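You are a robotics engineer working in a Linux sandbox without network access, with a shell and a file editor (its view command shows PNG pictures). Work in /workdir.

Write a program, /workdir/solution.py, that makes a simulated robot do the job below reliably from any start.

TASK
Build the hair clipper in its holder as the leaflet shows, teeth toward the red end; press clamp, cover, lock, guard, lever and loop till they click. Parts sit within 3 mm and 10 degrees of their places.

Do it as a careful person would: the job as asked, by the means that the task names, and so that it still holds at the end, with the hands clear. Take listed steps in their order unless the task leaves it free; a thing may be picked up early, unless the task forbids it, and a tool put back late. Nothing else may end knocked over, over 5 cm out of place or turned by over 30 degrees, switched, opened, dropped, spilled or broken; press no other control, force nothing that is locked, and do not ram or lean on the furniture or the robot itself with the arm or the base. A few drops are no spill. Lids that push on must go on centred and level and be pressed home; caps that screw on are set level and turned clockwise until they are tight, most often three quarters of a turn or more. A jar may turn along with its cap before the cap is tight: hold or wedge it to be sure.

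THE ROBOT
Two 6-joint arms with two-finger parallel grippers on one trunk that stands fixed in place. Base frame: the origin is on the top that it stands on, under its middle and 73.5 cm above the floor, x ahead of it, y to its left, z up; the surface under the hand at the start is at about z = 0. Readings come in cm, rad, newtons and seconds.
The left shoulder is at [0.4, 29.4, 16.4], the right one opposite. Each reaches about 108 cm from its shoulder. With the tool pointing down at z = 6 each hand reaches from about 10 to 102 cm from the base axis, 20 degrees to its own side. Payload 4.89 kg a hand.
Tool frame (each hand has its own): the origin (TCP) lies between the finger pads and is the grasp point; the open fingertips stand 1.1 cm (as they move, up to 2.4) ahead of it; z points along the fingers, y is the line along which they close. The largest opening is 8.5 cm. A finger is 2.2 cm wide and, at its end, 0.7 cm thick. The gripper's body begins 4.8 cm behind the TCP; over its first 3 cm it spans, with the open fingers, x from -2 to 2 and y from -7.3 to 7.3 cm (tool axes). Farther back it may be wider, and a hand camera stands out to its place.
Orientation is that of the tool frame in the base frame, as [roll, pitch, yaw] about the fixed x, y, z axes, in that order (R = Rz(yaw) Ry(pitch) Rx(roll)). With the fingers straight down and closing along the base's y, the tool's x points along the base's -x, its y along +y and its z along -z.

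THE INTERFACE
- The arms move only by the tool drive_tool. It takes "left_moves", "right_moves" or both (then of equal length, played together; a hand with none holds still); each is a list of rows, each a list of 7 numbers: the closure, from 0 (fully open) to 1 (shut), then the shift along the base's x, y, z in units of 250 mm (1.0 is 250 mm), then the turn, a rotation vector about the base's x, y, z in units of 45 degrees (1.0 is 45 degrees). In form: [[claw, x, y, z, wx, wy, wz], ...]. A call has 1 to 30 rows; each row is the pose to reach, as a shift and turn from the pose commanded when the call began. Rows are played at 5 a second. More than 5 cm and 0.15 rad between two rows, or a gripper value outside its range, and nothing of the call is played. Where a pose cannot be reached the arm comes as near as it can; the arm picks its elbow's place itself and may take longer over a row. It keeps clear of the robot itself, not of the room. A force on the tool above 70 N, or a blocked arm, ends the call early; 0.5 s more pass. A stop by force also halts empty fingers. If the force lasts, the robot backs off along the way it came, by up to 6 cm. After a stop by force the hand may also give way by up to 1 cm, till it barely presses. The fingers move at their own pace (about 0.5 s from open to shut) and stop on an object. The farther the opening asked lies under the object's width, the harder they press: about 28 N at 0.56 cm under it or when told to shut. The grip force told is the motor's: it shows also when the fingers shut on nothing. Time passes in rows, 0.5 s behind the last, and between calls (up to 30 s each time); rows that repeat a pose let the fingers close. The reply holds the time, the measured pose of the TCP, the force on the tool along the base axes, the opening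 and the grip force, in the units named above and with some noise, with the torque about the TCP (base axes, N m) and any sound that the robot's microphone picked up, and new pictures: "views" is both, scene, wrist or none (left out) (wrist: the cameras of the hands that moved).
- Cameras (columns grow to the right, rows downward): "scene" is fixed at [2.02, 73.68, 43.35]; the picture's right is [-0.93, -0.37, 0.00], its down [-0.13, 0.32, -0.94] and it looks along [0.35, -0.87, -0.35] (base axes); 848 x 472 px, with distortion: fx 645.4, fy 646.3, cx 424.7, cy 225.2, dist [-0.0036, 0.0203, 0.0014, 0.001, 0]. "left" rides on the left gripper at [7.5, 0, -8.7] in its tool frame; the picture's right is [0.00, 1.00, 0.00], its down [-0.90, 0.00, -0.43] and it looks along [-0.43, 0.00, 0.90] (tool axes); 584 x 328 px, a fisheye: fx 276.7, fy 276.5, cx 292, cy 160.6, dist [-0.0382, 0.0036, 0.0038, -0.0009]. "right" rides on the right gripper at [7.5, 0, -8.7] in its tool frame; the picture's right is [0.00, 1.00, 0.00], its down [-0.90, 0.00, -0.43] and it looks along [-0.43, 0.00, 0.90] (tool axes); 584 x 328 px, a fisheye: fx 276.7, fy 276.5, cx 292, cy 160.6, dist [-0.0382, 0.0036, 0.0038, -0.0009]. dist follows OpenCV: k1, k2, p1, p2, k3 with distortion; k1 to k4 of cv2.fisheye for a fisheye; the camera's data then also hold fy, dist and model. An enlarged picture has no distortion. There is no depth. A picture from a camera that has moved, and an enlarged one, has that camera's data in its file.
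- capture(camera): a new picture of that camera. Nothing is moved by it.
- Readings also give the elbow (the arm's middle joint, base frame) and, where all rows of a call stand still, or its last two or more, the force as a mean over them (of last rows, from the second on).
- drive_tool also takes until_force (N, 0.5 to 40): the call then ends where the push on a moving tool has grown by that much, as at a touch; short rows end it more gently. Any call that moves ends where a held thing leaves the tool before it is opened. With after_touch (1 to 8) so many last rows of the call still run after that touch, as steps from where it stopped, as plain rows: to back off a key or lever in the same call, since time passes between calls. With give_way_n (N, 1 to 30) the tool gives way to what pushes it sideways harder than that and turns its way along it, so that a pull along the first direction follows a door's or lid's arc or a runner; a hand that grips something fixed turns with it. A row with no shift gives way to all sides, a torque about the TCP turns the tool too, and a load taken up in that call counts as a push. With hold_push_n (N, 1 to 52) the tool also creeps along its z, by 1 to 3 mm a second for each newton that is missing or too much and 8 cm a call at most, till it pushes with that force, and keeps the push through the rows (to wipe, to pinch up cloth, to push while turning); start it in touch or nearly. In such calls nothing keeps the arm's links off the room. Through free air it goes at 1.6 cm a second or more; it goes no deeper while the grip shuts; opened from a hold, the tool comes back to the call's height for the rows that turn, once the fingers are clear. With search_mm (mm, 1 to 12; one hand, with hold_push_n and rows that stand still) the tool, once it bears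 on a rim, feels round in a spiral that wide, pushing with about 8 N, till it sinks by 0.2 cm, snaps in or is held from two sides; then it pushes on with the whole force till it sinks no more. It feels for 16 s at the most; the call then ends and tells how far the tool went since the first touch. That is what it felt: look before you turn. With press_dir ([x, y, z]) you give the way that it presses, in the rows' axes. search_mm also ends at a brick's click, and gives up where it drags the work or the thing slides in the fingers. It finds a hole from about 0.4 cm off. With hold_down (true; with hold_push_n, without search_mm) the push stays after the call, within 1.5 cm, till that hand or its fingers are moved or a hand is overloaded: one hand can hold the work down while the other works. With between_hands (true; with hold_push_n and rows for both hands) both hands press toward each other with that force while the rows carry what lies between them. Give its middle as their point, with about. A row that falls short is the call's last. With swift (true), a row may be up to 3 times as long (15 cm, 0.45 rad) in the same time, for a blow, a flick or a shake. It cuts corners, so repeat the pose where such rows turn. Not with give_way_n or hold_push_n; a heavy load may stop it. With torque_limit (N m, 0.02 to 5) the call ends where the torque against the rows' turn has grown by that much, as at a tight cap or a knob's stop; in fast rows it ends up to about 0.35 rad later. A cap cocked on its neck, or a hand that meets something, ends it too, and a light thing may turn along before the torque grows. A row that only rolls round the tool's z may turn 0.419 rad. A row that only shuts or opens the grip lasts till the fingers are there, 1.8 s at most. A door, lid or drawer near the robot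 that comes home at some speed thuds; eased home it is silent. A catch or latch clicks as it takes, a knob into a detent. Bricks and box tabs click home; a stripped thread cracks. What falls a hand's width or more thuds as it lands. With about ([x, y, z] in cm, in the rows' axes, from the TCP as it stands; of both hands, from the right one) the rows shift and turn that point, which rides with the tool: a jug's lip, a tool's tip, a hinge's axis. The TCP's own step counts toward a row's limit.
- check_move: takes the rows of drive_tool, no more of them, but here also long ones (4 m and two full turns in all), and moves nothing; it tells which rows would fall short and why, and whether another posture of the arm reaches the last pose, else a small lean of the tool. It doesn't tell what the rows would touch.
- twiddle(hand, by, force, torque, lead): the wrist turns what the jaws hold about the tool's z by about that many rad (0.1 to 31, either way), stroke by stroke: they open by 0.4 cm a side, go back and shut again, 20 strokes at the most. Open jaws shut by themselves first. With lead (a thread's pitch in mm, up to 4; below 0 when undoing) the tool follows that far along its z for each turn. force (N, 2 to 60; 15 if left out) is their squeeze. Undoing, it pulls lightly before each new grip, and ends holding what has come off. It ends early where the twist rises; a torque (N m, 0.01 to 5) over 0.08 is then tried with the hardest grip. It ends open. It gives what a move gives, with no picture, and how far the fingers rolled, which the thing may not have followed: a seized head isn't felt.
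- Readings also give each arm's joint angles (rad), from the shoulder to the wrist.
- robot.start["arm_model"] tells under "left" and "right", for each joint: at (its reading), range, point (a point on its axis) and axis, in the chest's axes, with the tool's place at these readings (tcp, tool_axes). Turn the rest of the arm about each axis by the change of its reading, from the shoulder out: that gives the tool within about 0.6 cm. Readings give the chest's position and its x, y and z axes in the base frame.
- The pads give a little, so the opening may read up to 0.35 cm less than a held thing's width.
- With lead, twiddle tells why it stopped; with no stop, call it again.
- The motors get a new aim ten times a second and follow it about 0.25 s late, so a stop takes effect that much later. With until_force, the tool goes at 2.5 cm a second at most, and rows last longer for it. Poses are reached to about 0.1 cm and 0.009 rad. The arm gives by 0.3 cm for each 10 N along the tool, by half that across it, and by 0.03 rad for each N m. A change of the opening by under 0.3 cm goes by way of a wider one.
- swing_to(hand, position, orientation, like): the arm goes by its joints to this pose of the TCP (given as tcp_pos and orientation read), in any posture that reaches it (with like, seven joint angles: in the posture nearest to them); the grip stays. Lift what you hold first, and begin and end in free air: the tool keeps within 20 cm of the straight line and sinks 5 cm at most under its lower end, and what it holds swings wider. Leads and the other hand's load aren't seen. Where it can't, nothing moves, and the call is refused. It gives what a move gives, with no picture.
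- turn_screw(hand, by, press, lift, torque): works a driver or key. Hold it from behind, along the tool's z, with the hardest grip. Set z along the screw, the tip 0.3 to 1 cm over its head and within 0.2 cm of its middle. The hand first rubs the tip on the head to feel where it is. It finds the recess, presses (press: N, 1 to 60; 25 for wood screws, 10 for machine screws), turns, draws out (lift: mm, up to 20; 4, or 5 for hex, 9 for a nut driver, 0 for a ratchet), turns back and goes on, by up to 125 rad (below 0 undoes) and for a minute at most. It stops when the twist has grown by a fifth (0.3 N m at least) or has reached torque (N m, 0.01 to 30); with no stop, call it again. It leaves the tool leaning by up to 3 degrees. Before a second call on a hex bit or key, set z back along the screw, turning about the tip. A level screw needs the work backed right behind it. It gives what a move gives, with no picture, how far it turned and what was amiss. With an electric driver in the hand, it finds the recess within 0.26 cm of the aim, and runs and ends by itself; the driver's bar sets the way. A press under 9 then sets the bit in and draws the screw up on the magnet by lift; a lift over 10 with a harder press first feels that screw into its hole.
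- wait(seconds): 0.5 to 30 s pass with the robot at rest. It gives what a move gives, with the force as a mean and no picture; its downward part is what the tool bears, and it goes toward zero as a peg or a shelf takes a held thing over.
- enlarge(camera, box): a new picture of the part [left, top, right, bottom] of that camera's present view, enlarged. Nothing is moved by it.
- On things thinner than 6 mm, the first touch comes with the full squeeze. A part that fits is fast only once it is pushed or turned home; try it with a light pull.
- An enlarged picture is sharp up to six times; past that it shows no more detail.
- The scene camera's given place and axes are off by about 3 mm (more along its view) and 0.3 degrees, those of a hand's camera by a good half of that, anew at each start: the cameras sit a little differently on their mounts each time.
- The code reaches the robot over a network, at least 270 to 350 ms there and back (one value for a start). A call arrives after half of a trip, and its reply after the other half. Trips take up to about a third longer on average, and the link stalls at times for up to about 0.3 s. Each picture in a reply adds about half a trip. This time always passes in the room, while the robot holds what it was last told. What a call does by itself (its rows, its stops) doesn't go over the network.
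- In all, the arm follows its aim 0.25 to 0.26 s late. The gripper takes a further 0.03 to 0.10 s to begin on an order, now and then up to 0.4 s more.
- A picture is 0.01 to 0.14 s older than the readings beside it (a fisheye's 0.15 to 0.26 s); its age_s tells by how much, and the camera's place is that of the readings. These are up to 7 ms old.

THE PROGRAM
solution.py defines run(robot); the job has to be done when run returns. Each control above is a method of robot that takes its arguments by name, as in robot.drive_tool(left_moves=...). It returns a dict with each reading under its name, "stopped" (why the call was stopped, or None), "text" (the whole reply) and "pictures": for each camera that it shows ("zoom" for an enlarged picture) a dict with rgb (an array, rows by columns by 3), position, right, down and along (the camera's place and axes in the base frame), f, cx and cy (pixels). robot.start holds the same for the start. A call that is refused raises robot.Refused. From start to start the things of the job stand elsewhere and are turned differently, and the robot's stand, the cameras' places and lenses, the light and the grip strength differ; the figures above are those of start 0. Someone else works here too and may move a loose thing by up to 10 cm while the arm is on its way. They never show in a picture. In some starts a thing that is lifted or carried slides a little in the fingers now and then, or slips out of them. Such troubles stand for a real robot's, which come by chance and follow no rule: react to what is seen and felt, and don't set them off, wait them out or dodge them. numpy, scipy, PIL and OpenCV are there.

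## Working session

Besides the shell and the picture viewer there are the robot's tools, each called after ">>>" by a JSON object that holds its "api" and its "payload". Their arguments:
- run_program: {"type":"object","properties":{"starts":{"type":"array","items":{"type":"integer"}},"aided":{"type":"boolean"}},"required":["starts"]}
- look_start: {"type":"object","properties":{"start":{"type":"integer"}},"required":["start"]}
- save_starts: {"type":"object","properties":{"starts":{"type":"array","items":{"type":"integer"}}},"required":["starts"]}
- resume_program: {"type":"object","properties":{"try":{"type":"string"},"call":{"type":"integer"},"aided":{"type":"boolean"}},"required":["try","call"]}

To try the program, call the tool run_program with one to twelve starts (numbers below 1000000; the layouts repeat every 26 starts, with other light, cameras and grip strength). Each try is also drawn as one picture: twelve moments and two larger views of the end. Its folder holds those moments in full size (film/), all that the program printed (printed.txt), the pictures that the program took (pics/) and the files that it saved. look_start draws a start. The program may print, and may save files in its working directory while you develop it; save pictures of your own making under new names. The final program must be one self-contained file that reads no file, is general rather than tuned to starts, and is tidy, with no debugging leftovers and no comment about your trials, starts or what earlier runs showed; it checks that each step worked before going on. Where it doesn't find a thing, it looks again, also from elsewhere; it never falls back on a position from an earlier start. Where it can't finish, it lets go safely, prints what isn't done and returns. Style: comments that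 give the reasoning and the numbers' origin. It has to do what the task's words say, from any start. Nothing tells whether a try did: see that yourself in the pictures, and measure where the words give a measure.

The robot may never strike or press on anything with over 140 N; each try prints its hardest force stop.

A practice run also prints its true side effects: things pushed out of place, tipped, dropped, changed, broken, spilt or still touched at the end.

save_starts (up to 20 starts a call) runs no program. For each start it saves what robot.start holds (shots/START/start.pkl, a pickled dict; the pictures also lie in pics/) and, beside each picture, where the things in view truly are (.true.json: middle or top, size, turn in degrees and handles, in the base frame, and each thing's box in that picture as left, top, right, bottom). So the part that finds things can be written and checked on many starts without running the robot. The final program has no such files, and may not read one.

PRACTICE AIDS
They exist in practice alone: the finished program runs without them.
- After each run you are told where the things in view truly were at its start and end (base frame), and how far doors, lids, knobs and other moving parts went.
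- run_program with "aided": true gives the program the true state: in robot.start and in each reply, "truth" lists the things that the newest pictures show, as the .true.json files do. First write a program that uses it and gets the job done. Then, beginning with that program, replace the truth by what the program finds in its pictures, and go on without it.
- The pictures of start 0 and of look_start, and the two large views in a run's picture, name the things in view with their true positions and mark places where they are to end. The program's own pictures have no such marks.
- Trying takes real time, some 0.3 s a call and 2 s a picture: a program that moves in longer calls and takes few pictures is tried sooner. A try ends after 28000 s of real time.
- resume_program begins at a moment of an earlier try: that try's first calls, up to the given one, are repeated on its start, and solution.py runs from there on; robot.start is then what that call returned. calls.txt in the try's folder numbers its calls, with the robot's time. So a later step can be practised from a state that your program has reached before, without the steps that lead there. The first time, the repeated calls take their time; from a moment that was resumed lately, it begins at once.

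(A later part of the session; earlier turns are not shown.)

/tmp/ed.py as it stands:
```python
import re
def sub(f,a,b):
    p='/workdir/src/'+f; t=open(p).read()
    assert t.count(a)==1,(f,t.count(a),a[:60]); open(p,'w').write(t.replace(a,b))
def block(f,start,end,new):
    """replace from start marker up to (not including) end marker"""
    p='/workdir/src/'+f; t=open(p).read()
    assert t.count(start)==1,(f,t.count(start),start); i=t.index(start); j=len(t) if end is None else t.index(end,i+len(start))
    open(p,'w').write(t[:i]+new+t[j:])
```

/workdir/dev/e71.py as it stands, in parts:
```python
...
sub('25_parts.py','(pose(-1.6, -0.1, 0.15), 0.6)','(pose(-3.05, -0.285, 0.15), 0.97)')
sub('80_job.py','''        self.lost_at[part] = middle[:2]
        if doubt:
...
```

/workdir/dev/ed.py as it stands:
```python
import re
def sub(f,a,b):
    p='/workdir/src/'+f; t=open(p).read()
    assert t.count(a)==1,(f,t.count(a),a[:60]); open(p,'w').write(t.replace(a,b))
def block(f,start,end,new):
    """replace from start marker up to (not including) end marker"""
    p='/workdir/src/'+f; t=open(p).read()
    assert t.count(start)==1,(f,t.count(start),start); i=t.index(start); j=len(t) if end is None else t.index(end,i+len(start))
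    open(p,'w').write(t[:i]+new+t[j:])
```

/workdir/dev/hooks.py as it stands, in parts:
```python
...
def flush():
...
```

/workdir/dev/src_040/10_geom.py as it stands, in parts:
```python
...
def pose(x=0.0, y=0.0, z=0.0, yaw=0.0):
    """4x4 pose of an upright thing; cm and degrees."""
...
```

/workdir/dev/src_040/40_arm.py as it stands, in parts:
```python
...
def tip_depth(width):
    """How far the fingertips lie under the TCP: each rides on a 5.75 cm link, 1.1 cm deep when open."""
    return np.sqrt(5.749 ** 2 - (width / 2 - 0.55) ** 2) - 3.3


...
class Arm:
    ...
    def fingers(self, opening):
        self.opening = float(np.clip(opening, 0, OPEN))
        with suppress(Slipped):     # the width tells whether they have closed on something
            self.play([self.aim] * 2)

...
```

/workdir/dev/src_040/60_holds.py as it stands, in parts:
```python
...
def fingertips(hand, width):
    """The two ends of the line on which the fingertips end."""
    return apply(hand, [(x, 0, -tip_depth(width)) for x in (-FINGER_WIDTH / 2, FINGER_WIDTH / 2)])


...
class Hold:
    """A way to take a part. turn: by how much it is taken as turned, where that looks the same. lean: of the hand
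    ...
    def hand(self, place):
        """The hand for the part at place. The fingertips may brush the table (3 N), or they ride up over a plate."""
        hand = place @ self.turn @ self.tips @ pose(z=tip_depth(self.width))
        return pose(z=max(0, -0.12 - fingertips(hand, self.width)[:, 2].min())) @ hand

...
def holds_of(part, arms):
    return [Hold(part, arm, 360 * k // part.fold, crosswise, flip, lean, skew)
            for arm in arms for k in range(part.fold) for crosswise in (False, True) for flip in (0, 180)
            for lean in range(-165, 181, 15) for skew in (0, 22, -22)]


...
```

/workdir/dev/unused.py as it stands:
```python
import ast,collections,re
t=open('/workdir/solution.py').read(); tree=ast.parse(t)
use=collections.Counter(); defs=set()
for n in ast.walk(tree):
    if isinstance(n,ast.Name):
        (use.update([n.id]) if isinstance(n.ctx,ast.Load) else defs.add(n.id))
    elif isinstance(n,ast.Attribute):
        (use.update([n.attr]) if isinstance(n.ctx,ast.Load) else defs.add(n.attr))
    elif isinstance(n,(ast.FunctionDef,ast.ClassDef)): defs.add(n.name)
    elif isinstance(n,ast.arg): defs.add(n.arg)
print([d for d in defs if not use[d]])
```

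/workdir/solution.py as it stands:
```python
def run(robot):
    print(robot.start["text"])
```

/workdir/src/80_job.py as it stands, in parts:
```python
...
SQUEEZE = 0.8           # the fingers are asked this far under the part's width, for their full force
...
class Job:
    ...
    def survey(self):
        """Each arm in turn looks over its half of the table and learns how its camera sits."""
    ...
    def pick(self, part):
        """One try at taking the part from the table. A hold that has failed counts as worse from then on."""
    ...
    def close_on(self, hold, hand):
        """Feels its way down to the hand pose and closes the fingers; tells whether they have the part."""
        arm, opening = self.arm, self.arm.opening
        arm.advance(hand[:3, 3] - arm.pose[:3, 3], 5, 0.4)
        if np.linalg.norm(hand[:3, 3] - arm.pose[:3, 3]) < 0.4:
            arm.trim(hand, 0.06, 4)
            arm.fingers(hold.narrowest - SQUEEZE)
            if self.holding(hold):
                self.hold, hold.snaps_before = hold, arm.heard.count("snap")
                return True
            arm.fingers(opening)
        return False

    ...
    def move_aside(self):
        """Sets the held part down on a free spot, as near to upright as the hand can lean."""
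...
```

```bash
cd /workdir && cat > dev/e72.py <<'EOF'
from ed import *
sub('80_job.py','''            arm.fingers(hold.narrowest - SQUEEZE)
''','''            arm.fingers(hold.width)     # touch first: shut at one go, the fingers strike the part against the table
            arm.fingers(hold.narrowest - SQUEEZE)
''')
EOF
(cd dev && python3 e72.py); cat > dev/exp9.py <<'EOF'
def hand(self, place):
    h = place @ self.turn @ self.tips @ pose(z=tip_depth(self.width))
    return pose(z=max(0, D['deep'] - fingertips(h, self.width)[:, 2].min())) @ h
Hold.hand=hand; D['deep']=-0.12
def get(self,part,want):
    for _ in range(4):
        self.holds=[h for h in holds_of(part,self.arms) if want(h)]
        with suppress(Stopped): self.pick(part)
        if self.hold: return True
    return False
def xrun(self):
    P={p.name:p for p in self.parts}; self.survey()
    for name,n,want in (('lever',4,lambda h:h.key[1]),('gold plate',9,lambda h:True),('steel plate',7,lambda h:True)):
        part=P[name]; D['part']=name; print('==',name)
        for k in range(n):
            try:
                D['deep']=(-0.12,-0.25)[k//2%2] if 'plate' in name else -0.12
                self.holds=[h for h in holds_of(part,self.arms) if want(h) and (name=='lever' or not h.direct or k==0 or h.key[2]==180*(k%2))]
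                self.pick(part); t=D['truth'].get(NAMES[name])
                print('  RESULT',name,k,D['deep'],bool(self.hold),self.hold and self.hold.key,'z %.2f'%(self.arm.pose[2,3]-tip_depth(self.arm.width)),'F',self.arm.force,t['centre'],t['tilt'])
                if self.hold: part.taken_from=[np.zeros(3)]; self.move_aside()
            except Slipped: print('  REAL SLIP'); self.hold,part.fallen=None,True; self.lost_at[part]=self.arm.pose[:2,3]
            except (Failed,Stopped) as e: print('  RESULT',name,'FAILED',e)
    flush()
_run=xrun
EOF
./mk hooks exp9
```

```text
(no output)
```

>>> {"api": "run_program", "payload": {"starts": [21,24], "aided": true}}

```text
start 21: the simulator could not run this start; take another

start 24: the program ran to its end; ended at 911 s after 464 calls; force stops 0; side effects: none; picture: runs/044_start24/film.png
truly, at the start (base frame, cm): open clipper shell middle [30.4, 48.3, 1.7], turned 173.0 degrees; switch slider middle [38.6, 7.2, 0.9], turned -101.0 degrees; circuit board middle [32.4, -12.4, 2.0], turned -80.0 degrees; battery pack middle [13.5, 30.1, 1.0], turned -24.0 degrees; clipper motor middle [22.2, -1.0, 0.9], turned 66.0 degrees; drive block middle [10.6, 15.6, 0.5], turned 143.0 degrees; gold comb plate middle [33.4, -18.0, 1.5], turned -80.0 degrees; steel comb plate middle [34.6, -24.7, 1.6], turned -80.0 degrees; motor clamp middle [19.3, 26.7, 0.8], turned -18.0 degrees; clipper cover middle [21.2, -16.4, 1.0], turned -179.0 degrees; plate lock middle [20.8, -28.7, 0.5], turned 6.0 degrees; grey guard comb middle [42.9, -22.2, 0.9], turned -149.0 degrees; taper lever middle [20.8, 14.0, 0.6], turned 38.0 degrees; hanging loop middle [24.3, 25.5, 0.5], turned 49.0 degrees;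 clipper leaflet middle [54.1, 10.2, 13.3], turned -92.0 degrees; practice head leaflet middle [56.4, 72.5, 13.3], turned -90.0 degrees
truly, at the end (base frame, cm): open clipper shell middle [30.4, 48.3, 1.7], turned 173.0 degrees; circuit board middle [32.4, -12.4, 2.0], turned -80.0 degrees; battery pack middle [13.5, 30.1, 1.0], turned -24.0 degrees; clipper motor middle [22.2, -1.0, 0.9], turned 66.0 degrees; drive block middle [10.6, 15.6, 0.5], turned 143.0 degrees; gold comb plate middle [26.0, -23.9, 0.1], turned -80.0 degrees; steel comb plate middle [35.0, -33.0, 0.2], turned -79.0 degrees; motor clamp middle [19.3, 26.7, 0.8], turned -18.0 degrees; clipper cover middle [21.2, -16.4, 1.0], turned -179.0 degrees; plate lock middle [20.8, -28.7, 0.5], turned 6.0 degrees; grey guard comb middle [42.9, -22.2, 0.9], turned -149.0 degrees; taper lever middle [20.0, 11.9, 0.6], turned 37.0 degrees; hanging loop middle [24.3, 25.5, 0.5], turned 49.0 degrees; ribbed rest middle [33.6, -19.0, 0.7], turned -80.0 degrees
0 463] stopped in row 16 (left hand): TOUCH [-0.2, 0.8, 0.6] 4.61
  moved aside [ 34.9 -32.7   2.2] lean 0 t 910 call 464
```

```bash
cd /workdir && ./mk; for r in runs/044_start21 runs/044_start24; do grep -E "RESULT|SLIP|limit|Error|Trace" $r/log.txt | cut -c1-170; done
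```

```text
  RESULT lever 0 -0.12 True ('left', True, 0, 0) z 0.13 F [-0.1   0.11  0.23] [20.8, 14.0, 0.6] 0
  RESULT lever 1 -0.12 True ('left', True, 0, 0) z 0.15 F [ 0.02 -0.01 -0.13] [19.9, 11.9, 0.6] 0
  RESULT lever 2 -0.12 True ('left', True, 0, 0) z 0.06 F [-0.12 -0.16  0.14] [20.0, 11.9, 0.6] 0
  RESULT lever 3 -0.12 True ('left', True, 0, 0) z 0.20 F [0.14 0.   0.33] [20.0, 12.0, 0.6] 0
  RESULT gold plate 0 -0.12 True ('left', False, 0, 0) z 1.18 F [ 0.09  0.07 -0.16] [33.4, -18.0, 1.5] 0
  RESULT gold plate 1 -0.12 True ('left', False, 180, 0) z 0.01 F [-0.14  0.28  3.14] [25.9, -24.0, 0.1] 0
  RESULT gold plate 2 -0.25 True ('left', False, 0, 0) z 0.01 F [0.63 0.28 4.66] [26.1, -24.1, 0.1] 0
  RESULT gold plate 3 -0.25 True ('left', False, 180, 0) z -0.01 F [-3.28  0.43  7.25] [25.9, -23.9, 0.1] 0
  RESULT gold plate 4 -0.12 True ('left', False, 0, 0) z -0.02 F [0.01 0.22 3.09] [26.0, -24.1, 0.1] 0
  RESULT gold plate 5 -0.12 True ('left', False, 180, 0) z 0.02 F [0.05 0.38 3.18] [26.0, -24.0, 0.1] 0
  RESULT gold plate 6 -0.25 True ('left', False, 0, 0) z -0.01 F [ 1.1  -0.14  4.29] [26.0, -24.1, 0.1] 0
  RESULT gold plate 7 -0.25 True ('left', False, 180, 0) z -0.01 F [-1.13 -0.06  4.4 ] [25.9, -24.0, 0.1] 0
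  RESULT gold plate 8 -0.12 True ('left', False, 0, 0) z -0.01 F [0.56 0.   3.12] [26.2, -23.9, 0.1] 0
  RESULT steel plate 0 -0.12 True ('left', False, 0, 0) z 1.20 F [-0.13  0.35  0.14] [34.6, -24.7, 1.6] 0
  RESULT steel plate 1 -0.12 True ('left', False, 180, 0) z -0.01 F [-0.34  1.28  4.15] [35.0, -33.0, 0.2] 0
  RESULT steel plate 2 -0.25 True ('left', False, 0, 0) z 0.00 F [-0.46  0.61  4.36] [35.2, -33.0, 0.2] 0
  RESULT steel plate 3 -0.25 True ('left', False, 180, 0) z -0.01 F [-0.33  0.97  5.36] [35.1, -33.1, 0.2] 0
  RESULT steel plate 4 -0.12 True ('left', False, 0, 0) z -0.02 F [0.3  1.01 4.11] [35.0, -32.9, 0.2] 0
  RESULT steel plate 5 -0.12 True ('left', False, 180, 0) z -0.01 F [ 0.17 -0.31  0.48] [35.1, -33.0, 0.2] 0
  RESULT steel plate 6 -0.25 True ('left', False, 0, 0) z -0.00 F [-0.42  1.2   6.68] [35.1, -33.1, 0.2] 0grep: runs/044_start21/log.txt: No such file or directory
```

```bash
cd /workdir && cat > dev/e73.py <<'EOF'
from ed import *
sub('60_holds.py','may brush the table (3 N)','may brush the table (5 N)')
sub('60_holds.py','max(0, -0.12 - fingertips','max(0, -0.2 - fingertips')
EOF
(cd dev && python3 e73.py); ./mk; awk 'length>120' solution.py; python3 dev/unused.py; cp solution.py dev/clean_045.py; rm -rf dev/src_045; cp -r src dev/src_045
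```

```text
['_']
```

>>> {"api": "run_program", "payload": {"starts": [161,162,163,164,165,167,168,169,170,171,180,181], "aided": false}}

```text
start 161: the program ran to its end; ended at 1088 s after 571 calls; force stops 0; side effects: none; picture: runs/045_start161/film.png
truly, at the start (base frame, cm): open clipper shell middle [35.5, 36.5, 1.7], turned 64.0 degrees; switch slider middle [36.8, 15.0, 0.9], turned -79.0 degrees; circuit board middle [41.1, 0.3, 2.0], turned -85.0 degrees; battery pack middle [8.4, 13.6, 1.0], turned -174.0 degrees; clipper motor middle [35.6, 20.4, 0.9], turned 22.0 degrees; drive block middle [6.8, -6.4, 0.5], turned -60.0 degrees; gold comb plate middle [41.6, -5.4, 1.5], turned -85.0 degrees; steel comb plate middle [42.1, -12.2, 1.6], turned -85.0 degrees; motor clamp middle [42.8, 15.9, 0.8], turned 36.0 degrees; clipper cover middle [40.3, -27.2, 1.0], turned 172.0 degrees; plate lock middle [19.4, -0.5, 0.5], turned 134.0 degrees; grey guard comb middle [20.3, -35.6, 0.9], turned -117.0 degrees; taper lever middle [15.4, 14.4, 0.6], turned -62.0 degrees; hanging loop middle [22.1, 29.1, 0.5], turned -161.0 degrees; clipper leaflet middle [55.9, 5.5, 13.3], turned -90.0 degrees; ribbed rest middle [41.6, -6.4, 0.7], turned -85.0 degrees
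truly, at the end (base frame, cm): open clipper shell middle [29.3, 6.7, 4.7], turned -90.0 degrees; circuit board middle [30.1, 6.0, 5.0], turned -90.0 degrees; battery pack middle [30.0, 10.4, 4.4], turned -90.0 degrees; clipper motor middle [30.0, 2.8, 4.3], turned -90.0 degrees; drive block middle [30.0, -0.6, 5.0], turned -90.0 degrees; gold comb plate middle [30.0, -1.3, 5.6], turned -90.0 degrees; steel comb plate middle [30.1, -1.5, 5.9], turned -90.0 degrees; motor clamp middle [30.0, 3.0, 4.8], turned -90.0 degrees; clipper cover middle [30.1, 7.3, 5.6], turned -90.0 degrees; plate lock middle [30.0, -0.3, 6.6], turned -90.0 degrees; grey guard comb middle [30.0, -3.0, 6.2], turned -90.0 degrees; taper lever middle [26.9, 3.7, 4.8], turned -90.0 degrees; hanging loop middle [30.1, 15.7, 4.7], turned -91.0 degrees

start 162: the program ran to its end; ended at 1222 s after 617 calls; force stops 0; side effects: none; picture: runs/045_start162/film.png
truly, at the start (base frame, cm): open clipper shell middle [42.4, 36.3, 1.7], turned 94.0 degrees; switch slider middle [43.2, -9.1, 0.9], turned -29.0 degrees; circuit board middle [28.8, -21.4, 2.0], turned -84.0 degrees; battery pack middle [43.8, 4.9, 1.0], turned -169.0 degrees; clipper motor middle [35.0, 35.1, 0.9], turned -101.0 degrees; drive block middle [11.3, -3.4, 0.5], turned -2.0 degrees; gold comb plate middle [29.4, -27.1, 1.5], turned -84.0 degrees; steel comb plate middle [30.2, -33.8, 1.6], turned -84.0 degrees; motor clamp middle [21.2, -4.8, 0.8], turned 88.0 degrees; clipper cover middle [46.0, -35.7, 1.0], turned -166.0 degrees; plate lock middle [36.4, -16.6, 0.5], turned -20.0 degrees; grey guard comb middle [18.6, -32.2, 0.9], turned -66.0 degrees; taper lever middle [21.9, 33.8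, 0.6], turned -171.0 degrees; hanging loop middle [24.9, 8.0, 0.5], turned -12.0 degrees; clipper leaflet middle [59.2, 0.7, 13.3], turned -90.0 degrees; ribbed rest middle [29.5, -28.1, 0.7], turned -84.0 degrees
truly, at the end (base frame, cm): open clipper shell middle [34.3, 1.8, 4.7], turned -91.0 degrees; circuit board middle [34.9, 1.1, 5.0], turned -92.0 degrees; battery pack middle [35.0, 5.5, 4.4], turned -90.0 degrees; clipper motor middle [34.9, -2.2, 4.3], turned -90.0 degrees; drive block middle [34.9, -5.6, 5.0], turned -90.0 degrees; gold comb plate middle [34.9, -6.2, 5.6], turned -91.0 degrees; steel comb plate middle [34.9, -6.4, 5.9], turned -91.0 degrees; motor clamp middle [35.0, -1.9, 4.8], turned -90.0 degrees; clipper cover middle [35.0, 2.4, 5.6], turned -90.0 degrees; plate lock middle [34.9, -5.2, 6.6], turned -91.0 degrees; grey guard comb middle [34.9, -7.9, 6.2], turned -91.0 degrees; taper lever middle [31.8, -1.2, 4.8], turned -91.0 degrees; hanging loop middle [35.1, 10.7, 4.7], turned -91.0 degrees

start 163: the program ran to its end; ended at 955 s after 463 calls; force stops 0; side effects: none; picture: runs/045_start163/film.png
truly, at the start (base frame, cm): open clipper shell middle [46.7, 41.9, 1.7], turned -153.0 degrees; switch slider middle [10.8, 21.4, 0.9], turned 112.0 degrees; circuit board middle [36.6, -9.4, 2.0], turned -120.0 degrees; battery pack middle [34.9, 23.3, 1.0], turned 47.0 degrees; clipper motor middle [21.9, 6.7, 0.9], turned 4.0 degrees; drive block middle [27.0, 23.1, 0.5], turned 138.0 degrees; gold comb plate middle [33.8, -14.3, 1.5], turned -120.0 degrees; steel comb plate middle [30.3, -20.2, 1.6], turned -120.0 degrees; motor clamp middle [21.2, 33.1, 0.8], turned 20.0 degrees; clipper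 cover middle [39.4, -30.7, 1.0], turned 4.0 degrees; plate lock middle [23.0, -11.8, 0.5], turned -51.0 degrees; grey guard comb middle [12.2, -7.8, 0.9], turned -102.0 degrees; taper lever middle [14.1, 14.7, 0.6], turned -135.0 degrees; hanging loop middle [-0.9, 16.6, 0.5], turned -34.0 degrees; clipper leaflet middle [55.1, 4.7, 13.3], turned -88.0 degrees; practice head leaflet middle [56.4, 72.5, 13.3], turned -90.0 degrees
truly, at the end (base frame, cm): open clipper shell middle [29.3, 6.8, 4.7], turned -91.0 degrees; switch slider middle [30.1, 6.1, 4.3], turned 179.0 degrees; circuit board middle [30.1, 6.1, 5.0], turned -90.0 degrees; battery pack middle [30.1, 10.4, 4.4], turned -91.0 degrees; clipper motor middle [29.9, 2.9, 4.3], turned -90.0 degrees; drive block middle [30.0, -0.6, 5.0], turned -90.0 degrees; gold comb plate middle [29.9, -1.3, 5.6], turned -90.0 degrees; steel comb plate middle [29.9, -1.3, 5.9], turned -90.0 degrees; motor clamp middle [30.0, 3.0, 4.8], turned 89.0 degrees; clipper cover middle [30.0, 7.3, 5.6], turned -91.0 degrees; plate lock middle [29.9, -0.3, 6.6], turned 90.0 degrees; grey guard comb middle [29.9, -2.9, 6.2], turned -90.0 degrees; taper lever middle [26.8, 3.8, 4.8], turned -91.0 degrees; hanging loop middle [30.1, 15.7, 4.7], turned -90.0 degrees

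start 164: the program ran to its end; ended at 962 s after 455 calls; force stops 0; side effects: none; picture: runs/045_start164/film.png
truly, at the start (base frame, cm): open clipper shell middle [39.5, 40.2, 1.7], turned -118.0 degrees; switch slider middle [42.9, 1.7, 0.9], turned 147.0 degrees; circuit board middle [38.9, -15.0, 2.0], turned -91.0 degrees; battery pack middle [42.2, 27.8, 1.0], turned 12.0 degrees; clipper motor middle [23.9, 15.8, 0.9], turned 38.0 degrees; drive block middle [27.6, 2.6, 0.5], turned -110.0 degrees; gold comb plate middle [38.8, -20.7, 1.5], turned -91.0 degrees; steel comb plate middle [38.7, -27.5, 1.6], turned -91.0 degrees; motor clamp middle [22.0, 8.0, 0.8], turned -68.0 degrees; clipper cover middle [52.0, -26.3, 1.0], turned 29.0 degrees; plate lock middle [13.6, -6.2, 0.5], turned -84.0 degrees; grey guard comb middle [14.8, 2.6, 0.9], turned -158.0 degrees; taper lever middle [34.3, 24.8, 0.6], turned -89.0 degrees; hanging loop middle [28.0, 30.4, 0.5], turned 40.0 degrees; clipper leaflet middle [60.9, 5.5, 13.3], turned -90.0 degrees; ribbed rest middle [38.8, -21.7, 0.7], turned -91.0 degrees
truly, at the end (base frame, cm): open clipper shell middle [34.3, 6.7, 4.7], turned -90.0 degrees; circuit board middle [35.0, 6.1, 5.0], turned -90.0 degrees; battery pack middle [35.1, 10.4, 4.4], turned -91.0 degrees; clipper motor middle [35.0, 2.8, 4.3], turned -90.0 degrees; drive block middle [35.0, -0.7, 5.0], turned -90.0 degrees; gold comb plate middle [35.0, -1.3, 5.6], turned -90.0 degrees; steel comb plate middle [35.0, -1.4, 5.9], turned -90.0 degrees; motor clamp middle [35.0, 3.0, 4.8], turned -90.0 degrees; clipper cover middle [35.0, 7.3, 5.6], turned -90.0 degrees; plate lock middle [35.0, -0.3, 6.6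], turned 89.0 degrees; grey guard comb middle [35.0, -3.0, 6.2], turned -90.0 degrees; taper lever middle [31.8, 3.7, 4.8], turned -90.0 degrees; hanging loop middle [35.0, 15.7, 4.7], turned -90.0 degrees

start 165: the program ran to its end; ended at 1040 s after 506 calls; force stops 0; side effects: none; picture: runs/045_start165/film.png
truly, at the start (base frame, cm): open clipper shell middle [40.0, 27.7, 1.7], turned 131.0 degrees; switch slider middle [28.6, 22.6, 0.9], turned 116.0 degrees; circuit board middle [34.1, -15.7, 2.0], turned -95.0 degrees; battery pack middle [20.3, 0.3, 1.0], turned 39.0 degrees; clipper motor middle [23.6, 33.1, 0.9], turned 136.0 degrees; drive block middle [22.1, -34.3, 0.5], turned -75.0 degrees; gold comb plate middle [33.6, -21.3, 1.5], turned -95.0 degrees; steel comb plate middle [33.0, -28.1, 1.6], turned -95.0 degrees; motor clamp middle [18.2, 30.5, 0.8], turned -64.0 degrees; clipper cover middle [44.6, -30.4, 1.0], turned -138.0 degrees; plate lock middle [22.0, -7.7, 0.5], turned -98.0 degrees; grey guard comb middle [14.7, -27.5, 0.9], turned 69.0 degrees; taper lever middle [43.1, 1.0, 0.6], turned 106.0 degrees; hanging loop middle [45.9, 7.0, 0.5], turned 159.0 degrees; clipper leaflet middle [60.4, 3.2, 13.3], turned -87.0 degrees; ribbed rest middle [33.5, -22.3, 0.7], turned -95.0 degrees
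truly, at the end (base frame, cm): open clipper shell middle [34.3, 1.8, 4.7], turned -91.0 degrees; circuit board middle [35.0, 1.1, 5.0], turned -91.0 degrees; battery pack middle [35.1, 5.4, 4.4], turned -91.0 degrees; clipper motor middle [35.0, -2.2, 4.3], turned -91.0 degrees; drive block middle [34.9, -5.6, 5.0], turned -91.0 degrees; gold comb plate middle [34.9, -6.2, 5.6], turned -91.0 degrees; steel comb plate middle [34.9, -6.4, 5.9], turned -91.0 degrees; motor clamp middle [35.0, -2.0, 4.8], turned 89.0 degrees; clipper cover middle [35.1, 2.3, 5.6], turned -91.0 degrees; plate lock middle [34.9, -5.3, 6.6], turned -91.0 degrees; grey guard comb middle [34.9, -7.9, 6.2], turned -91.0 degrees; taper lever middle [31.9, -1.2, 4.8], turned -91.0 degrees; hanging loop middle [35.2, 10.7, 4.7], turned -90.0 degrees

start 167: the program ran to its end; ended at 1344 s after 591 calls; force stops 0; side effects: none; picture: runs/045_start167/film.png
truly, at the start (base frame, cm): open clipper shell middle [42.8, 15.6, 1.7], turned -77.0 degrees; switch slider middle [26.2, 1.9, 0.9], turned 21.0 degrees; circuit board middle [33.0, -29.2, 2.0], turned -105.0 degrees; battery pack middle [21.3, -21.6, 1.0], turned 148.0 degrees; clipper motor middle [28.5, -7.5, 0.9], turned -145.0 degrees; drive block middle [43.7, -31.8, 0.5], turned -159.0 degrees; gold comb plate middle [31.6, -34.7, 1.5], turned -105.0 degrees; steel comb plate middle [29.8, -41.3, 1.6], turned -105.0 degrees; motor clamp middle [25.5, -2.1, 0.8], turned 118.0 degrees; clipper cover middle [45.9, -7.6, 1.0], turned -88.0 degrees; plate lock middle [22.5, -12.9, 0.5], turned 30.0 degrees; grey guard comb middle [7.3, -29.0, 0.9], turned -169.0 degrees; taper lever middle [28.1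, 33.0, 0.6], turned -119.0 degrees; hanging loop middle [31.2, 8.8, 0.5], turned 16.0 degrees; clipper leaflet middle [60.8, -9.1, 13.3], turned -88.0 degrees; ribbed rest middle [31.3, -35.7, 0.7], turned -105.0 degrees
truly, at the end (base frame, cm): open clipper shell middle [34.3, -8.2, 4.7], turned -90.0 degrees; circuit board middle [35.0, -8.9, 5.0], turned -91.0 degrees; battery pack middle [35.1, -4.5, 4.4], turned -90.0 degrees; clipper motor middle [35.0, -12.2, 4.3], turned -91.0 degrees; drive block middle [35.0, -15.6, 5.0], turned -91.0 degrees; gold comb plate middle [35.0, -16.2, 5.6], turned -91.0 degrees; steel comb plate middle [35.0, -16.3, 5.9], turned -90.0 degrees; motor clamp middle [35.0, -11.9, 4.8], turned 89.0 degrees; clipper cover middle [35.1, -7.6, 5.6], turned -91.0 degrees; plate lock middle [35.0, -15.2, 6.6], turned 90.0 degrees; grey guard comb middle [35.0, -17.9, 6.2], turned -90.0 degrees; taper lever middle [31.9, -11.2, 4.8], turned -91.0 degrees; hanging loop middle [35.1, 0.7, 4.7], turned -91.0 degrees

start 168: the program ran to its end; ended at 987 s after 472 calls; force stops 0; side effects: none; picture: runs/045_start168/film.png
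truly, at the start (base frame, cm): open clipper shell middle [50.4, 32.4, 1.7], turned -165.0 degrees; switch slider middle [41.0, -1.7, 0.9], turned -1.0 degrees; circuit board middle [36.4, -16.7, 2.0], turned -106.0 degrees; battery pack middle [26.9, 3.7, 1.0], turned -48.0 degrees; clipper motor middle [26.4, 21.0, 0.9], turned -49.0 degrees; drive block middle [10.0, -2.9, 0.5], turned -91.0 degrees; gold comb plate middle [34.8, -22.1, 1.5], turned -106.0 degrees; steel comb plate middle [32.9, -28.7, 1.6], turned -106.0 degrees; motor clamp middle [45.6, -4.2, 0.8], turned 158.0 degrees; clipper cover middle [48.5, -30.4, 1.0], turned -13.0 degrees; plate lock middle [42.5, -18.1, 0.5], turned -13.0 degrees; grey guard comb middle [23.5, -31.4, 0.9], turned -60.0 degrees; taper lever middle [17.1, -7.0, 0.6], turned 134.0 degrees; hanging loop middle [10.1, 30.8, 0.5], turned 75.0 degrees; clipper leaflet middle [60.9, 1.1, 13.3], turned -88.0 degrees; ribbed rest middle [34.5, -23.1, 0.7], turned -106.0 degrees
truly, at the end (base frame, cm): open clipper shell middle [34.2, 1.8, 4.7], turned -90.0 degrees; circuit board middle [34.9, 1.1, 5.0], turned -90.0 degrees; battery pack middle [35.0, 5.5, 4.4], turned -90.0 degrees; clipper motor middle [35.0, -2.2, 4.3], turned -91.0 degrees; drive block middle [34.9, -5.6, 5.0], turned -90.0 degrees; gold comb plate middle [34.9, -6.3, 5.6], turned -90.0 degrees; steel comb plate middle [35.0, -6.4, 5.9], turned -90.0 degrees; motor clamp middle [35.0, -2.0, 4.8], turned 90.0 degrees; clipper cover middle [35.0, 2.3, 5.6], turned -90.0 degrees; plate lock middle [35.0, -5.3, 6.6], turned -90.0 degrees; grey guard comb middle [35.0, -7.9, 6.2], turned -90.0 degrees; taper lever middle [31.8, -1.3, 4.8], turned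 -90.0 degrees; hanging loop middle [34.9, 10.7, 4.7], turned -90.0 degrees

start 169: the program ran to its end; ended at 1341 s after 659 calls; force stops 0; side effects: none; picture: runs/045_start169/film.png
truly, at the start (base frame, cm): open clipper shell middle [18.4, 2.1, 1.7], turned -91.0 degrees; switch slider middle [17.1, 13.7, 0.9], turned 126.0 degrees; circuit board middle [42.6, -20.8, 2.0], turned -79.0 degrees; battery pack middle [32.2, 31.4, 1.0], turned -12.0 degrees; clipper motor middle [36.0, 20.9, 0.9], turned -19.0 degrees; drive block middle [19.0, -31.1, 0.5], turned 88.0 degrees; gold comb plate middle [43.7, -26.4, 1.5], turned -79.0 degrees; steel comb plate middle [45.0, -33.0, 1.6], turned -79.0 degrees; motor clamp middle [52.5, 29.2, 0.8], turned -146.0 degrees; clipper cover middle [12.8, -24.1, 1.0], turned -176.0 degrees; plate lock middle [51.0, -28.0, 0.5], turned -1.0 degrees; grey guard comb middle [18.6, -13.7, 0.9], turned 98.0 degrees; taper lever middle [41.2, 18.3, 0.6], turned -66.0 degrees; hanging loop middle [22.9, 32.2, 0.5], turned 174.0 degrees; ribbed rest middle [43.9, -27.3, 0.7], turned -79.0 degrees; clipper leaflet middle [60.2, 1.3, 13.3], turned -89.0 degrees
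truly, at the end (base frame, cm): open clipper shell middle [34.3, 1.8, 4.7], turned -91.0 degrees; switch slider middle [35.0, 1.1, 4.3], turned 90.0 degrees; circuit board middle [35.0, 1.1, 5.0], turned -91.0 degrees; battery pack middle [35.0, 5.5, 4.4], turned -91.0 degrees; clipper motor middle [35.0, -2.1, 4.3], turned -90.0 degrees; drive block middle [34.9, -5.6, 5.0], turned -90.0 degrees; gold comb plate middle [34.9, -6.2, 5.6], turned -90.0 degrees; steel comb plate middle [35.0, -6.4, 5.9], turned -91.0 degrees; motor clamp middle [35.0, -1.9, 4.8], turned -90.0 degrees; clipper cover middle [35.0, 2.4, 5.6], turned -91.0 degrees; plate lock middle [34.9, -5.2, 6.6], turned -91.0 degrees; grey guard comb middle [34.9, -7.9, 6.2], turned -91.0 degrees; taper lever middle [31.8, -1.2, 4.8], turned -90.0 degrees; hanging loop middle [35.1, 10.7, 4.7], turned -90.0 degrees

start 170: the program ran to its end; ended at 1133 s after 590 calls; force stops 0; side effects: none; picture: runs/045_start170/film.png
truly, at the start (base frame, cm): open clipper shell middle [28.8, 20.7, 1.7], turned 2.0 degrees; switch slider middle [28.8, -17.7, 0.9], turned 72.0 degrees; circuit board middle [18.7, -8.1, 2.0], turned -107.0 degrees; battery pack middle [39.0, 7.1, 1.0], turned 69.0 degrees; clipper motor middle [9.6, 28.5, 0.9], turned -99.0 degrees; drive block middle [37.9, -5.8, 0.5], turned -68.0 degrees; gold comb plate middle [17.0, -13.6, 1.5], turned -107.0 degrees; steel comb plate middle [15.0, -20.1, 1.6], turned -107.0 degrees; motor clamp middle [21.4, 44.2, 0.8], turned -23.0 degrees; clipper cover middle [38.3, -34.6, 1.0], turned -121.0 degrees; plate lock middle [24.2, -28.1, 0.5], turned 161.0 degrees; grey guard comb middle [10.0, 7.8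, 0.9], turned 38.0 degrees; taper lever middle [17.0, 7.5, 0.6], turned 88.0 degrees; hanging loop middle [21.4, 28.7, 0.5], turned 175.0 degrees; clipper leaflet middle [53.3, 0.4, 13.3], turned -89.0 degrees
truly, at the end (base frame, cm): open clipper shell middle [29.3, 1.8, 4.7], turned -90.0 degrees; switch slider middle [29.9, 1.1, 4.3], turned -91.0 degrees; circuit board middle [29.9, 1.1, 5.0], turned -90.0 degrees; battery pack middle [29.9, 5.4, 4.4], turned -89.0 degrees; clipper motor middle [30.0, -2.2, 4.3], turned -91.0 degrees; drive block middle [30.0, -5.6, 5.0], turned -90.0 degrees; gold comb plate middle [30.0, -6.3, 5.6], turned -90.0 degrees; steel comb plate middle [30.0, -6.4, 5.9], turned -90.0 degrees; motor clamp middle [30.0, -1.9, 4.8], turned 90.0 degrees; clipper cover middle [30.0, 2.4, 5.6], turned -90.0 degrees; plate lock middle [30.0, -5.2, 6.6], turned -90.0 degrees; grey guard comb middle [30.0, -7.9, 6.2], turned -90.0 degrees; taper lever middle [26.8, -1.3, 4.8], turned -91.0 degrees; hanging loop middle [29.9, 10.7, 4.7], turned -90.0 degrees

start 171: the program ran to its end; ended at 1460 s after 755 calls; force stops 0; side effects: none; picture: runs/045_start171/film.png
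truly, at the start (base frame, cm): open clipper shell middle [40.0, 24.8, 1.7], turned -96.0 degrees; switch slider middle [26.5, 3.6, 0.9], turned 151.0 degrees; circuit board middle [39.4, -25.7, 2.0], turned -74.0 degrees; battery pack middle [45.1, 6.6, 1.0], turned -94.0 degrees; clipper motor middle [13.2, 16.7, 0.9], turned -58.0 degrees; drive block middle [18.9, -11.9, 0.5], turned -123.0 degrees; gold comb plate middle [41.1, -31.2, 1.5], turned -74.0 degrees; steel comb plate middle [43.0, -37.7, 1.6], turned -74.0 degrees; motor clamp middle [44.3, -8.1, 0.8], turned -153.0 degrees; clipper cover middle [27.4, -31.7, 1.0], turned 98.0 degrees; plate lock middle [17.5, -44.9, 0.5], turned 152.0 degrees; grey guard comb middle [31.8, -49.3, 0.9], turned -12.0 degrees; taper lever middle [15.8, -0.5, 0.6], turned -41.0 degrees; hanging loop middle [31.5, 10.4, 0.5], turned 83.0 degrees; clipper leaflet middle [59.9, -16.6, 13.3], turned -95.0 degrees; ribbed rest middle [41.3, -32.2, 0.7], turned -74.0 degrees
truly, at the end (base frame, cm): open clipper shell middle [34.2, -8.3, 4.7], turned -90.0 degrees; circuit board middle [34.9, -9.0, 5.0], turned -91.0 degrees; battery pack middle [35.0, -4.6, 4.4], turned -90.0 degrees; clipper motor middle [34.9, -12.2, 4.3], turned -90.0 degrees; drive block middle [35.0, -15.7, 5.0], turned -90.0 degrees; gold comb plate middle [35.0, -16.3, 5.6], turned -90.0 degrees; steel comb plate middle [35.0, -16.4, 5.9], turned -90.0 degrees; motor clamp middle [35.0, -12.0, 4.8], turned 90.0 degrees; clipper cover middle [35.0, -7.7, 5.6], turned -90.0 degrees; plate lock middle [35.0, -15.3, 6.6], turned 90.0 degrees; grey guard comb middle [35.0, -18.0, 6.2], turned -89.0 degrees; taper lever middle [31.8, -11.3, 4.8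], turned -91.0 degrees; hanging loop middle [35.0, 0.7, 4.7], turned -90.0 degrees

start 180: the program ran to its end; ended at 1241 s after 653 calls; force stops 0; side effects: none; picture: runs/045_start180/film.png
truly, at the start (base frame, cm): open clipper shell middle [30.4, 48.3, 1.7], turned 173.0 degrees; switch slider middle [38.6, 7.2, 0.9], turned -101.0 degrees; circuit board middle [32.4, -12.4, 2.0], turned -80.0 degrees; battery pack middle [13.5, 30.1, 1.0], turned -24.0 degrees; clipper motor middle [22.2, -1.0, 0.9], turned 66.0 degrees; drive block middle [10.6, 15.6, 0.5], turned 143.0 degrees; gold comb plate middle [33.4, -18.0, 1.5], turned -80.0 degrees; steel comb plate middle [34.6, -24.7, 1.6], turned -80.0 degrees; motor clamp middle [19.3, 26.7, 0.8], turned -18.0 degrees; clipper cover middle [21.2, -16.4, 1.0], turned -179.0 degrees; plate lock middle [20.8, -28.7, 0.5], turned 6.0 degrees; grey guard comb middle [42.9, -22.2, 0.9], turned -149.0 degrees; taper lever middle [20.8, 14.0, 0.6], turned 38.0 degrees; hanging loop middle [24.3, 25.5, 0.5], turned 49.0 degrees; clipper leaflet middle [54.2, 10.2, 13.3], turned -91.0 degrees; practice head leaflet middle [56.4, 72.5, 13.3], turned -90.0 degrees
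truly, at the end (base frame, cm): open clipper shell middle [29.3, 6.7, 4.7], turned -89.0 degrees; circuit board middle [30.0, 6.0, 5.0], turned -90.0 degrees; battery pack middle [30.0, 10.4, 4.4], turned -90.0 degrees; clipper motor middle [30.0, 2.8, 4.3], turned -90.0 degrees; drive block middle [30.0, -0.7, 5.0], turned -89.0 degrees; gold comb plate middle [30.0, -1.4, 5.6], turned -90.0 degrees; steel comb plate middle [30.1, -1.5, 5.9], turned -90.0 degrees; motor clamp middle [30.0, 3.0, 4.8], turned 90.0 degrees; clipper cover middle [30.0, 7.3, 5.6], turned -89.0 degrees; plate lock middle [30.1, -0.3, 6.6], turned 91.0 degrees; grey guard comb middle [30.1, -3.0, 6.2], turned -89.0 degrees; taper lever middle [26.9, 3.6, 4.8], turned -90.0 degrees; hanging loop middle [29.8, 15.6, 4.7], turned -89.0 degrees

start 181: the program ran to its end; ended at 1347 s after 672 calls; force stops 0; side effects: none; picture: runs/045_start181/film.png
truly, at the start (base frame, cm): open clipper shell middle [23.8, 15.3, 1.7], turned 57.0 degrees; switch slider middle [3.1, 16.9, 0.9], turned -104.0 degrees; circuit board middle [31.8, -16.8, 2.0], turned -123.0 degrees; battery pack middle [18.9, 39.2, 1.0], turned -103.0 degrees; clipper motor middle [20.6, -0.9, 0.9], turned -86.0 degrees; drive block middle [52.2, -28.1, 0.5], turned 141.0 degrees; gold comb plate middle [28.7, -21.6, 1.5], turned -123.0 degrees; steel comb plate middle [25.0, -27.2, 1.6], turned -123.0 degrees; motor clamp middle [9.9, -3.2, 0.8], turned -167.0 degrees; clipper cover middle [40.1, -6.9, 1.0], turned 81.0 degrees; plate lock middle [15.8, 0.3, 0.5], turned 173.0 degrees; grey guard comb middle [16.5, -37.1, 0.9], turned 16.0 degrees; taper lever middle [40.3, 4.3, 0.6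], turned 12.0 degrees; hanging loop middle [3.5, 9.6, 0.5], turned 80.0 degrees; clipper leaflet middle [56.6, -0.8, 13.3], turned -90.0 degrees; ribbed rest middle [28.1, -22.4, 0.7], turned -123.0 degrees
truly, at the end (base frame, cm): open clipper shell middle [29.3, 1.8, 4.7], turned -91.0 degrees; switch slider middle [30.0, 1.1, 4.3], turned 179.0 degrees; circuit board middle [30.0, 1.1, 5.0], turned -91.0 degrees; battery pack middle [30.1, 5.4, 4.4], turned -91.0 degrees; clipper motor middle [29.9, -2.2, 4.3], turned -91.0 degrees; drive block middle [30.0, -5.7, 5.0], turned -91.0 degrees; gold comb plate middle [29.9, -6.3, 5.6], turned -91.0 degrees; steel comb plate middle [29.9, -6.4, 5.9], turned -90.0 degrees; motor clamp middle [30.0, -2.0, 4.8], turned -91.0 degrees; clipper cover middle [30.0, 2.3, 5.6], turned -91.0 degrees; plate lock middle [29.9, -5.3, 6.6], turned -91.0 degrees; grey guard comb middle [29.9, -7.9, 6.2], turned -90.0 degrees; taper lever middle [26.9, -1.2, 4.8], turned -91.0 degrees; hanging loop middle [30.1, 10.7, 4.7], turned -90.0 degrees
```

```bash
cd /workdir && cmp solution.py dev/clean_045.py && echo same && ls runs | grep 045 && wc -l solution.py && cat dev/calls.py && cat dev/where.py && cat dev/pm.py
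```

```text
same
045_start161
045_start162
045_start163
045_start164
045_start165
045_start167
045_start168
045_start169
045_start170
045_start171
045_start180
045_start181
1918 solution.py
import sys,glob,json,os
import numpy as np
run=sys.argv[1]; a=int(sys.argv[2]) if len(sys.argv)>2 else 1; b=int(sys.argv[3]) if len(sys.argv)>3 else 9999
L=[l.split() for l in open('/workdir/runs/%s/calls.txt'%run)]
t=[float(l[1]) for l in L]; s=''
for i,l in enumerate(L):
    if not a<=int(l[0])<=b: continue
    s+='%s%s%.1f '%(l[0],{'drive_tool':':','enlarge':'E','capture':'C','check_move':'k'}.get(l[3],l[3]),t[i]-(t[i-1] if i else 0))
print(s)
from lib import *
run=sys.argv[1]; a=int(sys.argv[2]); b=int(sys.argv[3]) if len(sys.argv)>3 else 9999
for f in sorted(glob.glob('runs/%s/pics/*.png'%run)):
    n=int(os.path.basename(f)[:3])
    if a<=n<=b and n:
        v=loadp(run,n,8.5); print(n,'hand',v.hand[:3,3].round(1),round(yaw_of(v.hand)),'lean %.0f'%np.degrees(np.arccos(min(1,v.hand[2,2]))),'at',v.meet(v.size/2,0.8)[:2].round(1),end=' | ')
from lib import *
run,cols,w=sys.argv[1],int(sys.argv[2]),int(sys.argv[3])
ims=[label(cv2.resize(cv2.imread(glob.glob('runs/%s/pics/%03d_*.png'%(run,int(n)))[0]),(w,w),interpolation=cv2.INTER_AREA),n) for n in sys.argv[4:]]
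mont(ims,cols,'v/a.png')
```

```bash
cd /workdir && for d in runs/045_start*; do echo "== $d"; ls $d | tr '\n' ' '; echo; cat $d/printed.txt | head -30; done
```

```text
== runs/045_start161
calls.txt film film.png pics printed.txt solution.py 
== runs/045_start162
calls.txt film film.png pics printed.txt solution.py 
== runs/045_start163
calls.txt film film.png pics printed.txt solution.py 
== runs/045_start164
calls.txt film film.png pics printed.txt solution.py 
== runs/045_start165
calls.txt film film.png pics printed.txt solution.py 
== runs/045_start167
calls.txt film film.png pics printed.txt solution.py 
== runs/045_start168
calls.txt film film.png pics printed.txt solution.py 
== runs/045_start169
calls.txt film film.png pics printed.txt solution.py 
== runs/045_start170
calls.txt film film.png pics printed.txt solution.py 
== runs/045_start171
calls.txt film film.png pics printed.txt solution.py 
== runs/045_start180
calls.txt film film.png pics printed.txt solution.py 
== runs/045_start181
calls.txt film film.png pics printed.txt solution.py 
```

```bash
cd /workdir && for d in runs/045_start*; do echo "$d calls $(wc -l < $d/calls.txt) pics $(ls $d/pics/*.png | wc -l) last: $(tail -1 $d/calls.txt | cut -c1-60)"; done; head -5 runs/045_start171/calls.txt
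```

```text
runs/045_start161 calls 571 pics 126 last: 571 1087.9 s drive_tool
runs/045_start162 calls 617 pics 140 last: 617 1222.3 s drive_tool
runs/045_start163 calls 463 pics 119 last: 463 954.9 s drive_tool
runs/045_start164 calls 455 pics 116 last: 455 962.0 s drive_tool
runs/045_start165 calls 506 pics 117 last: 506 1039.9 s drive_tool
runs/045_start167 calls 591 pics 151 last: 591 1343.5 s drive_tool
runs/045_start168 calls 472 pics 119 last: 472 987.0 s drive_tool
runs/045_start169 calls 659 pics 160 last: 659 1341.0 s drive_tool
runs/045_start170 calls 590 pics 123 last: 590 1132.9 s drive_tool
runs/045_start171 calls 755 pics 148 last: 755 1459.4 s drive_tool
runs/045_start180 calls 653 pics 123 last: 653 1240.6 s drive_tool
runs/045_start181 calls 672 pics 133 last: 672 1346.4 s drive_tool
1 1.2 s drive_tool
2 2.4 s drive_tool
3 6.8 s drive_tool
4 10.4 s drive_tool
5 10.7 s capture
```

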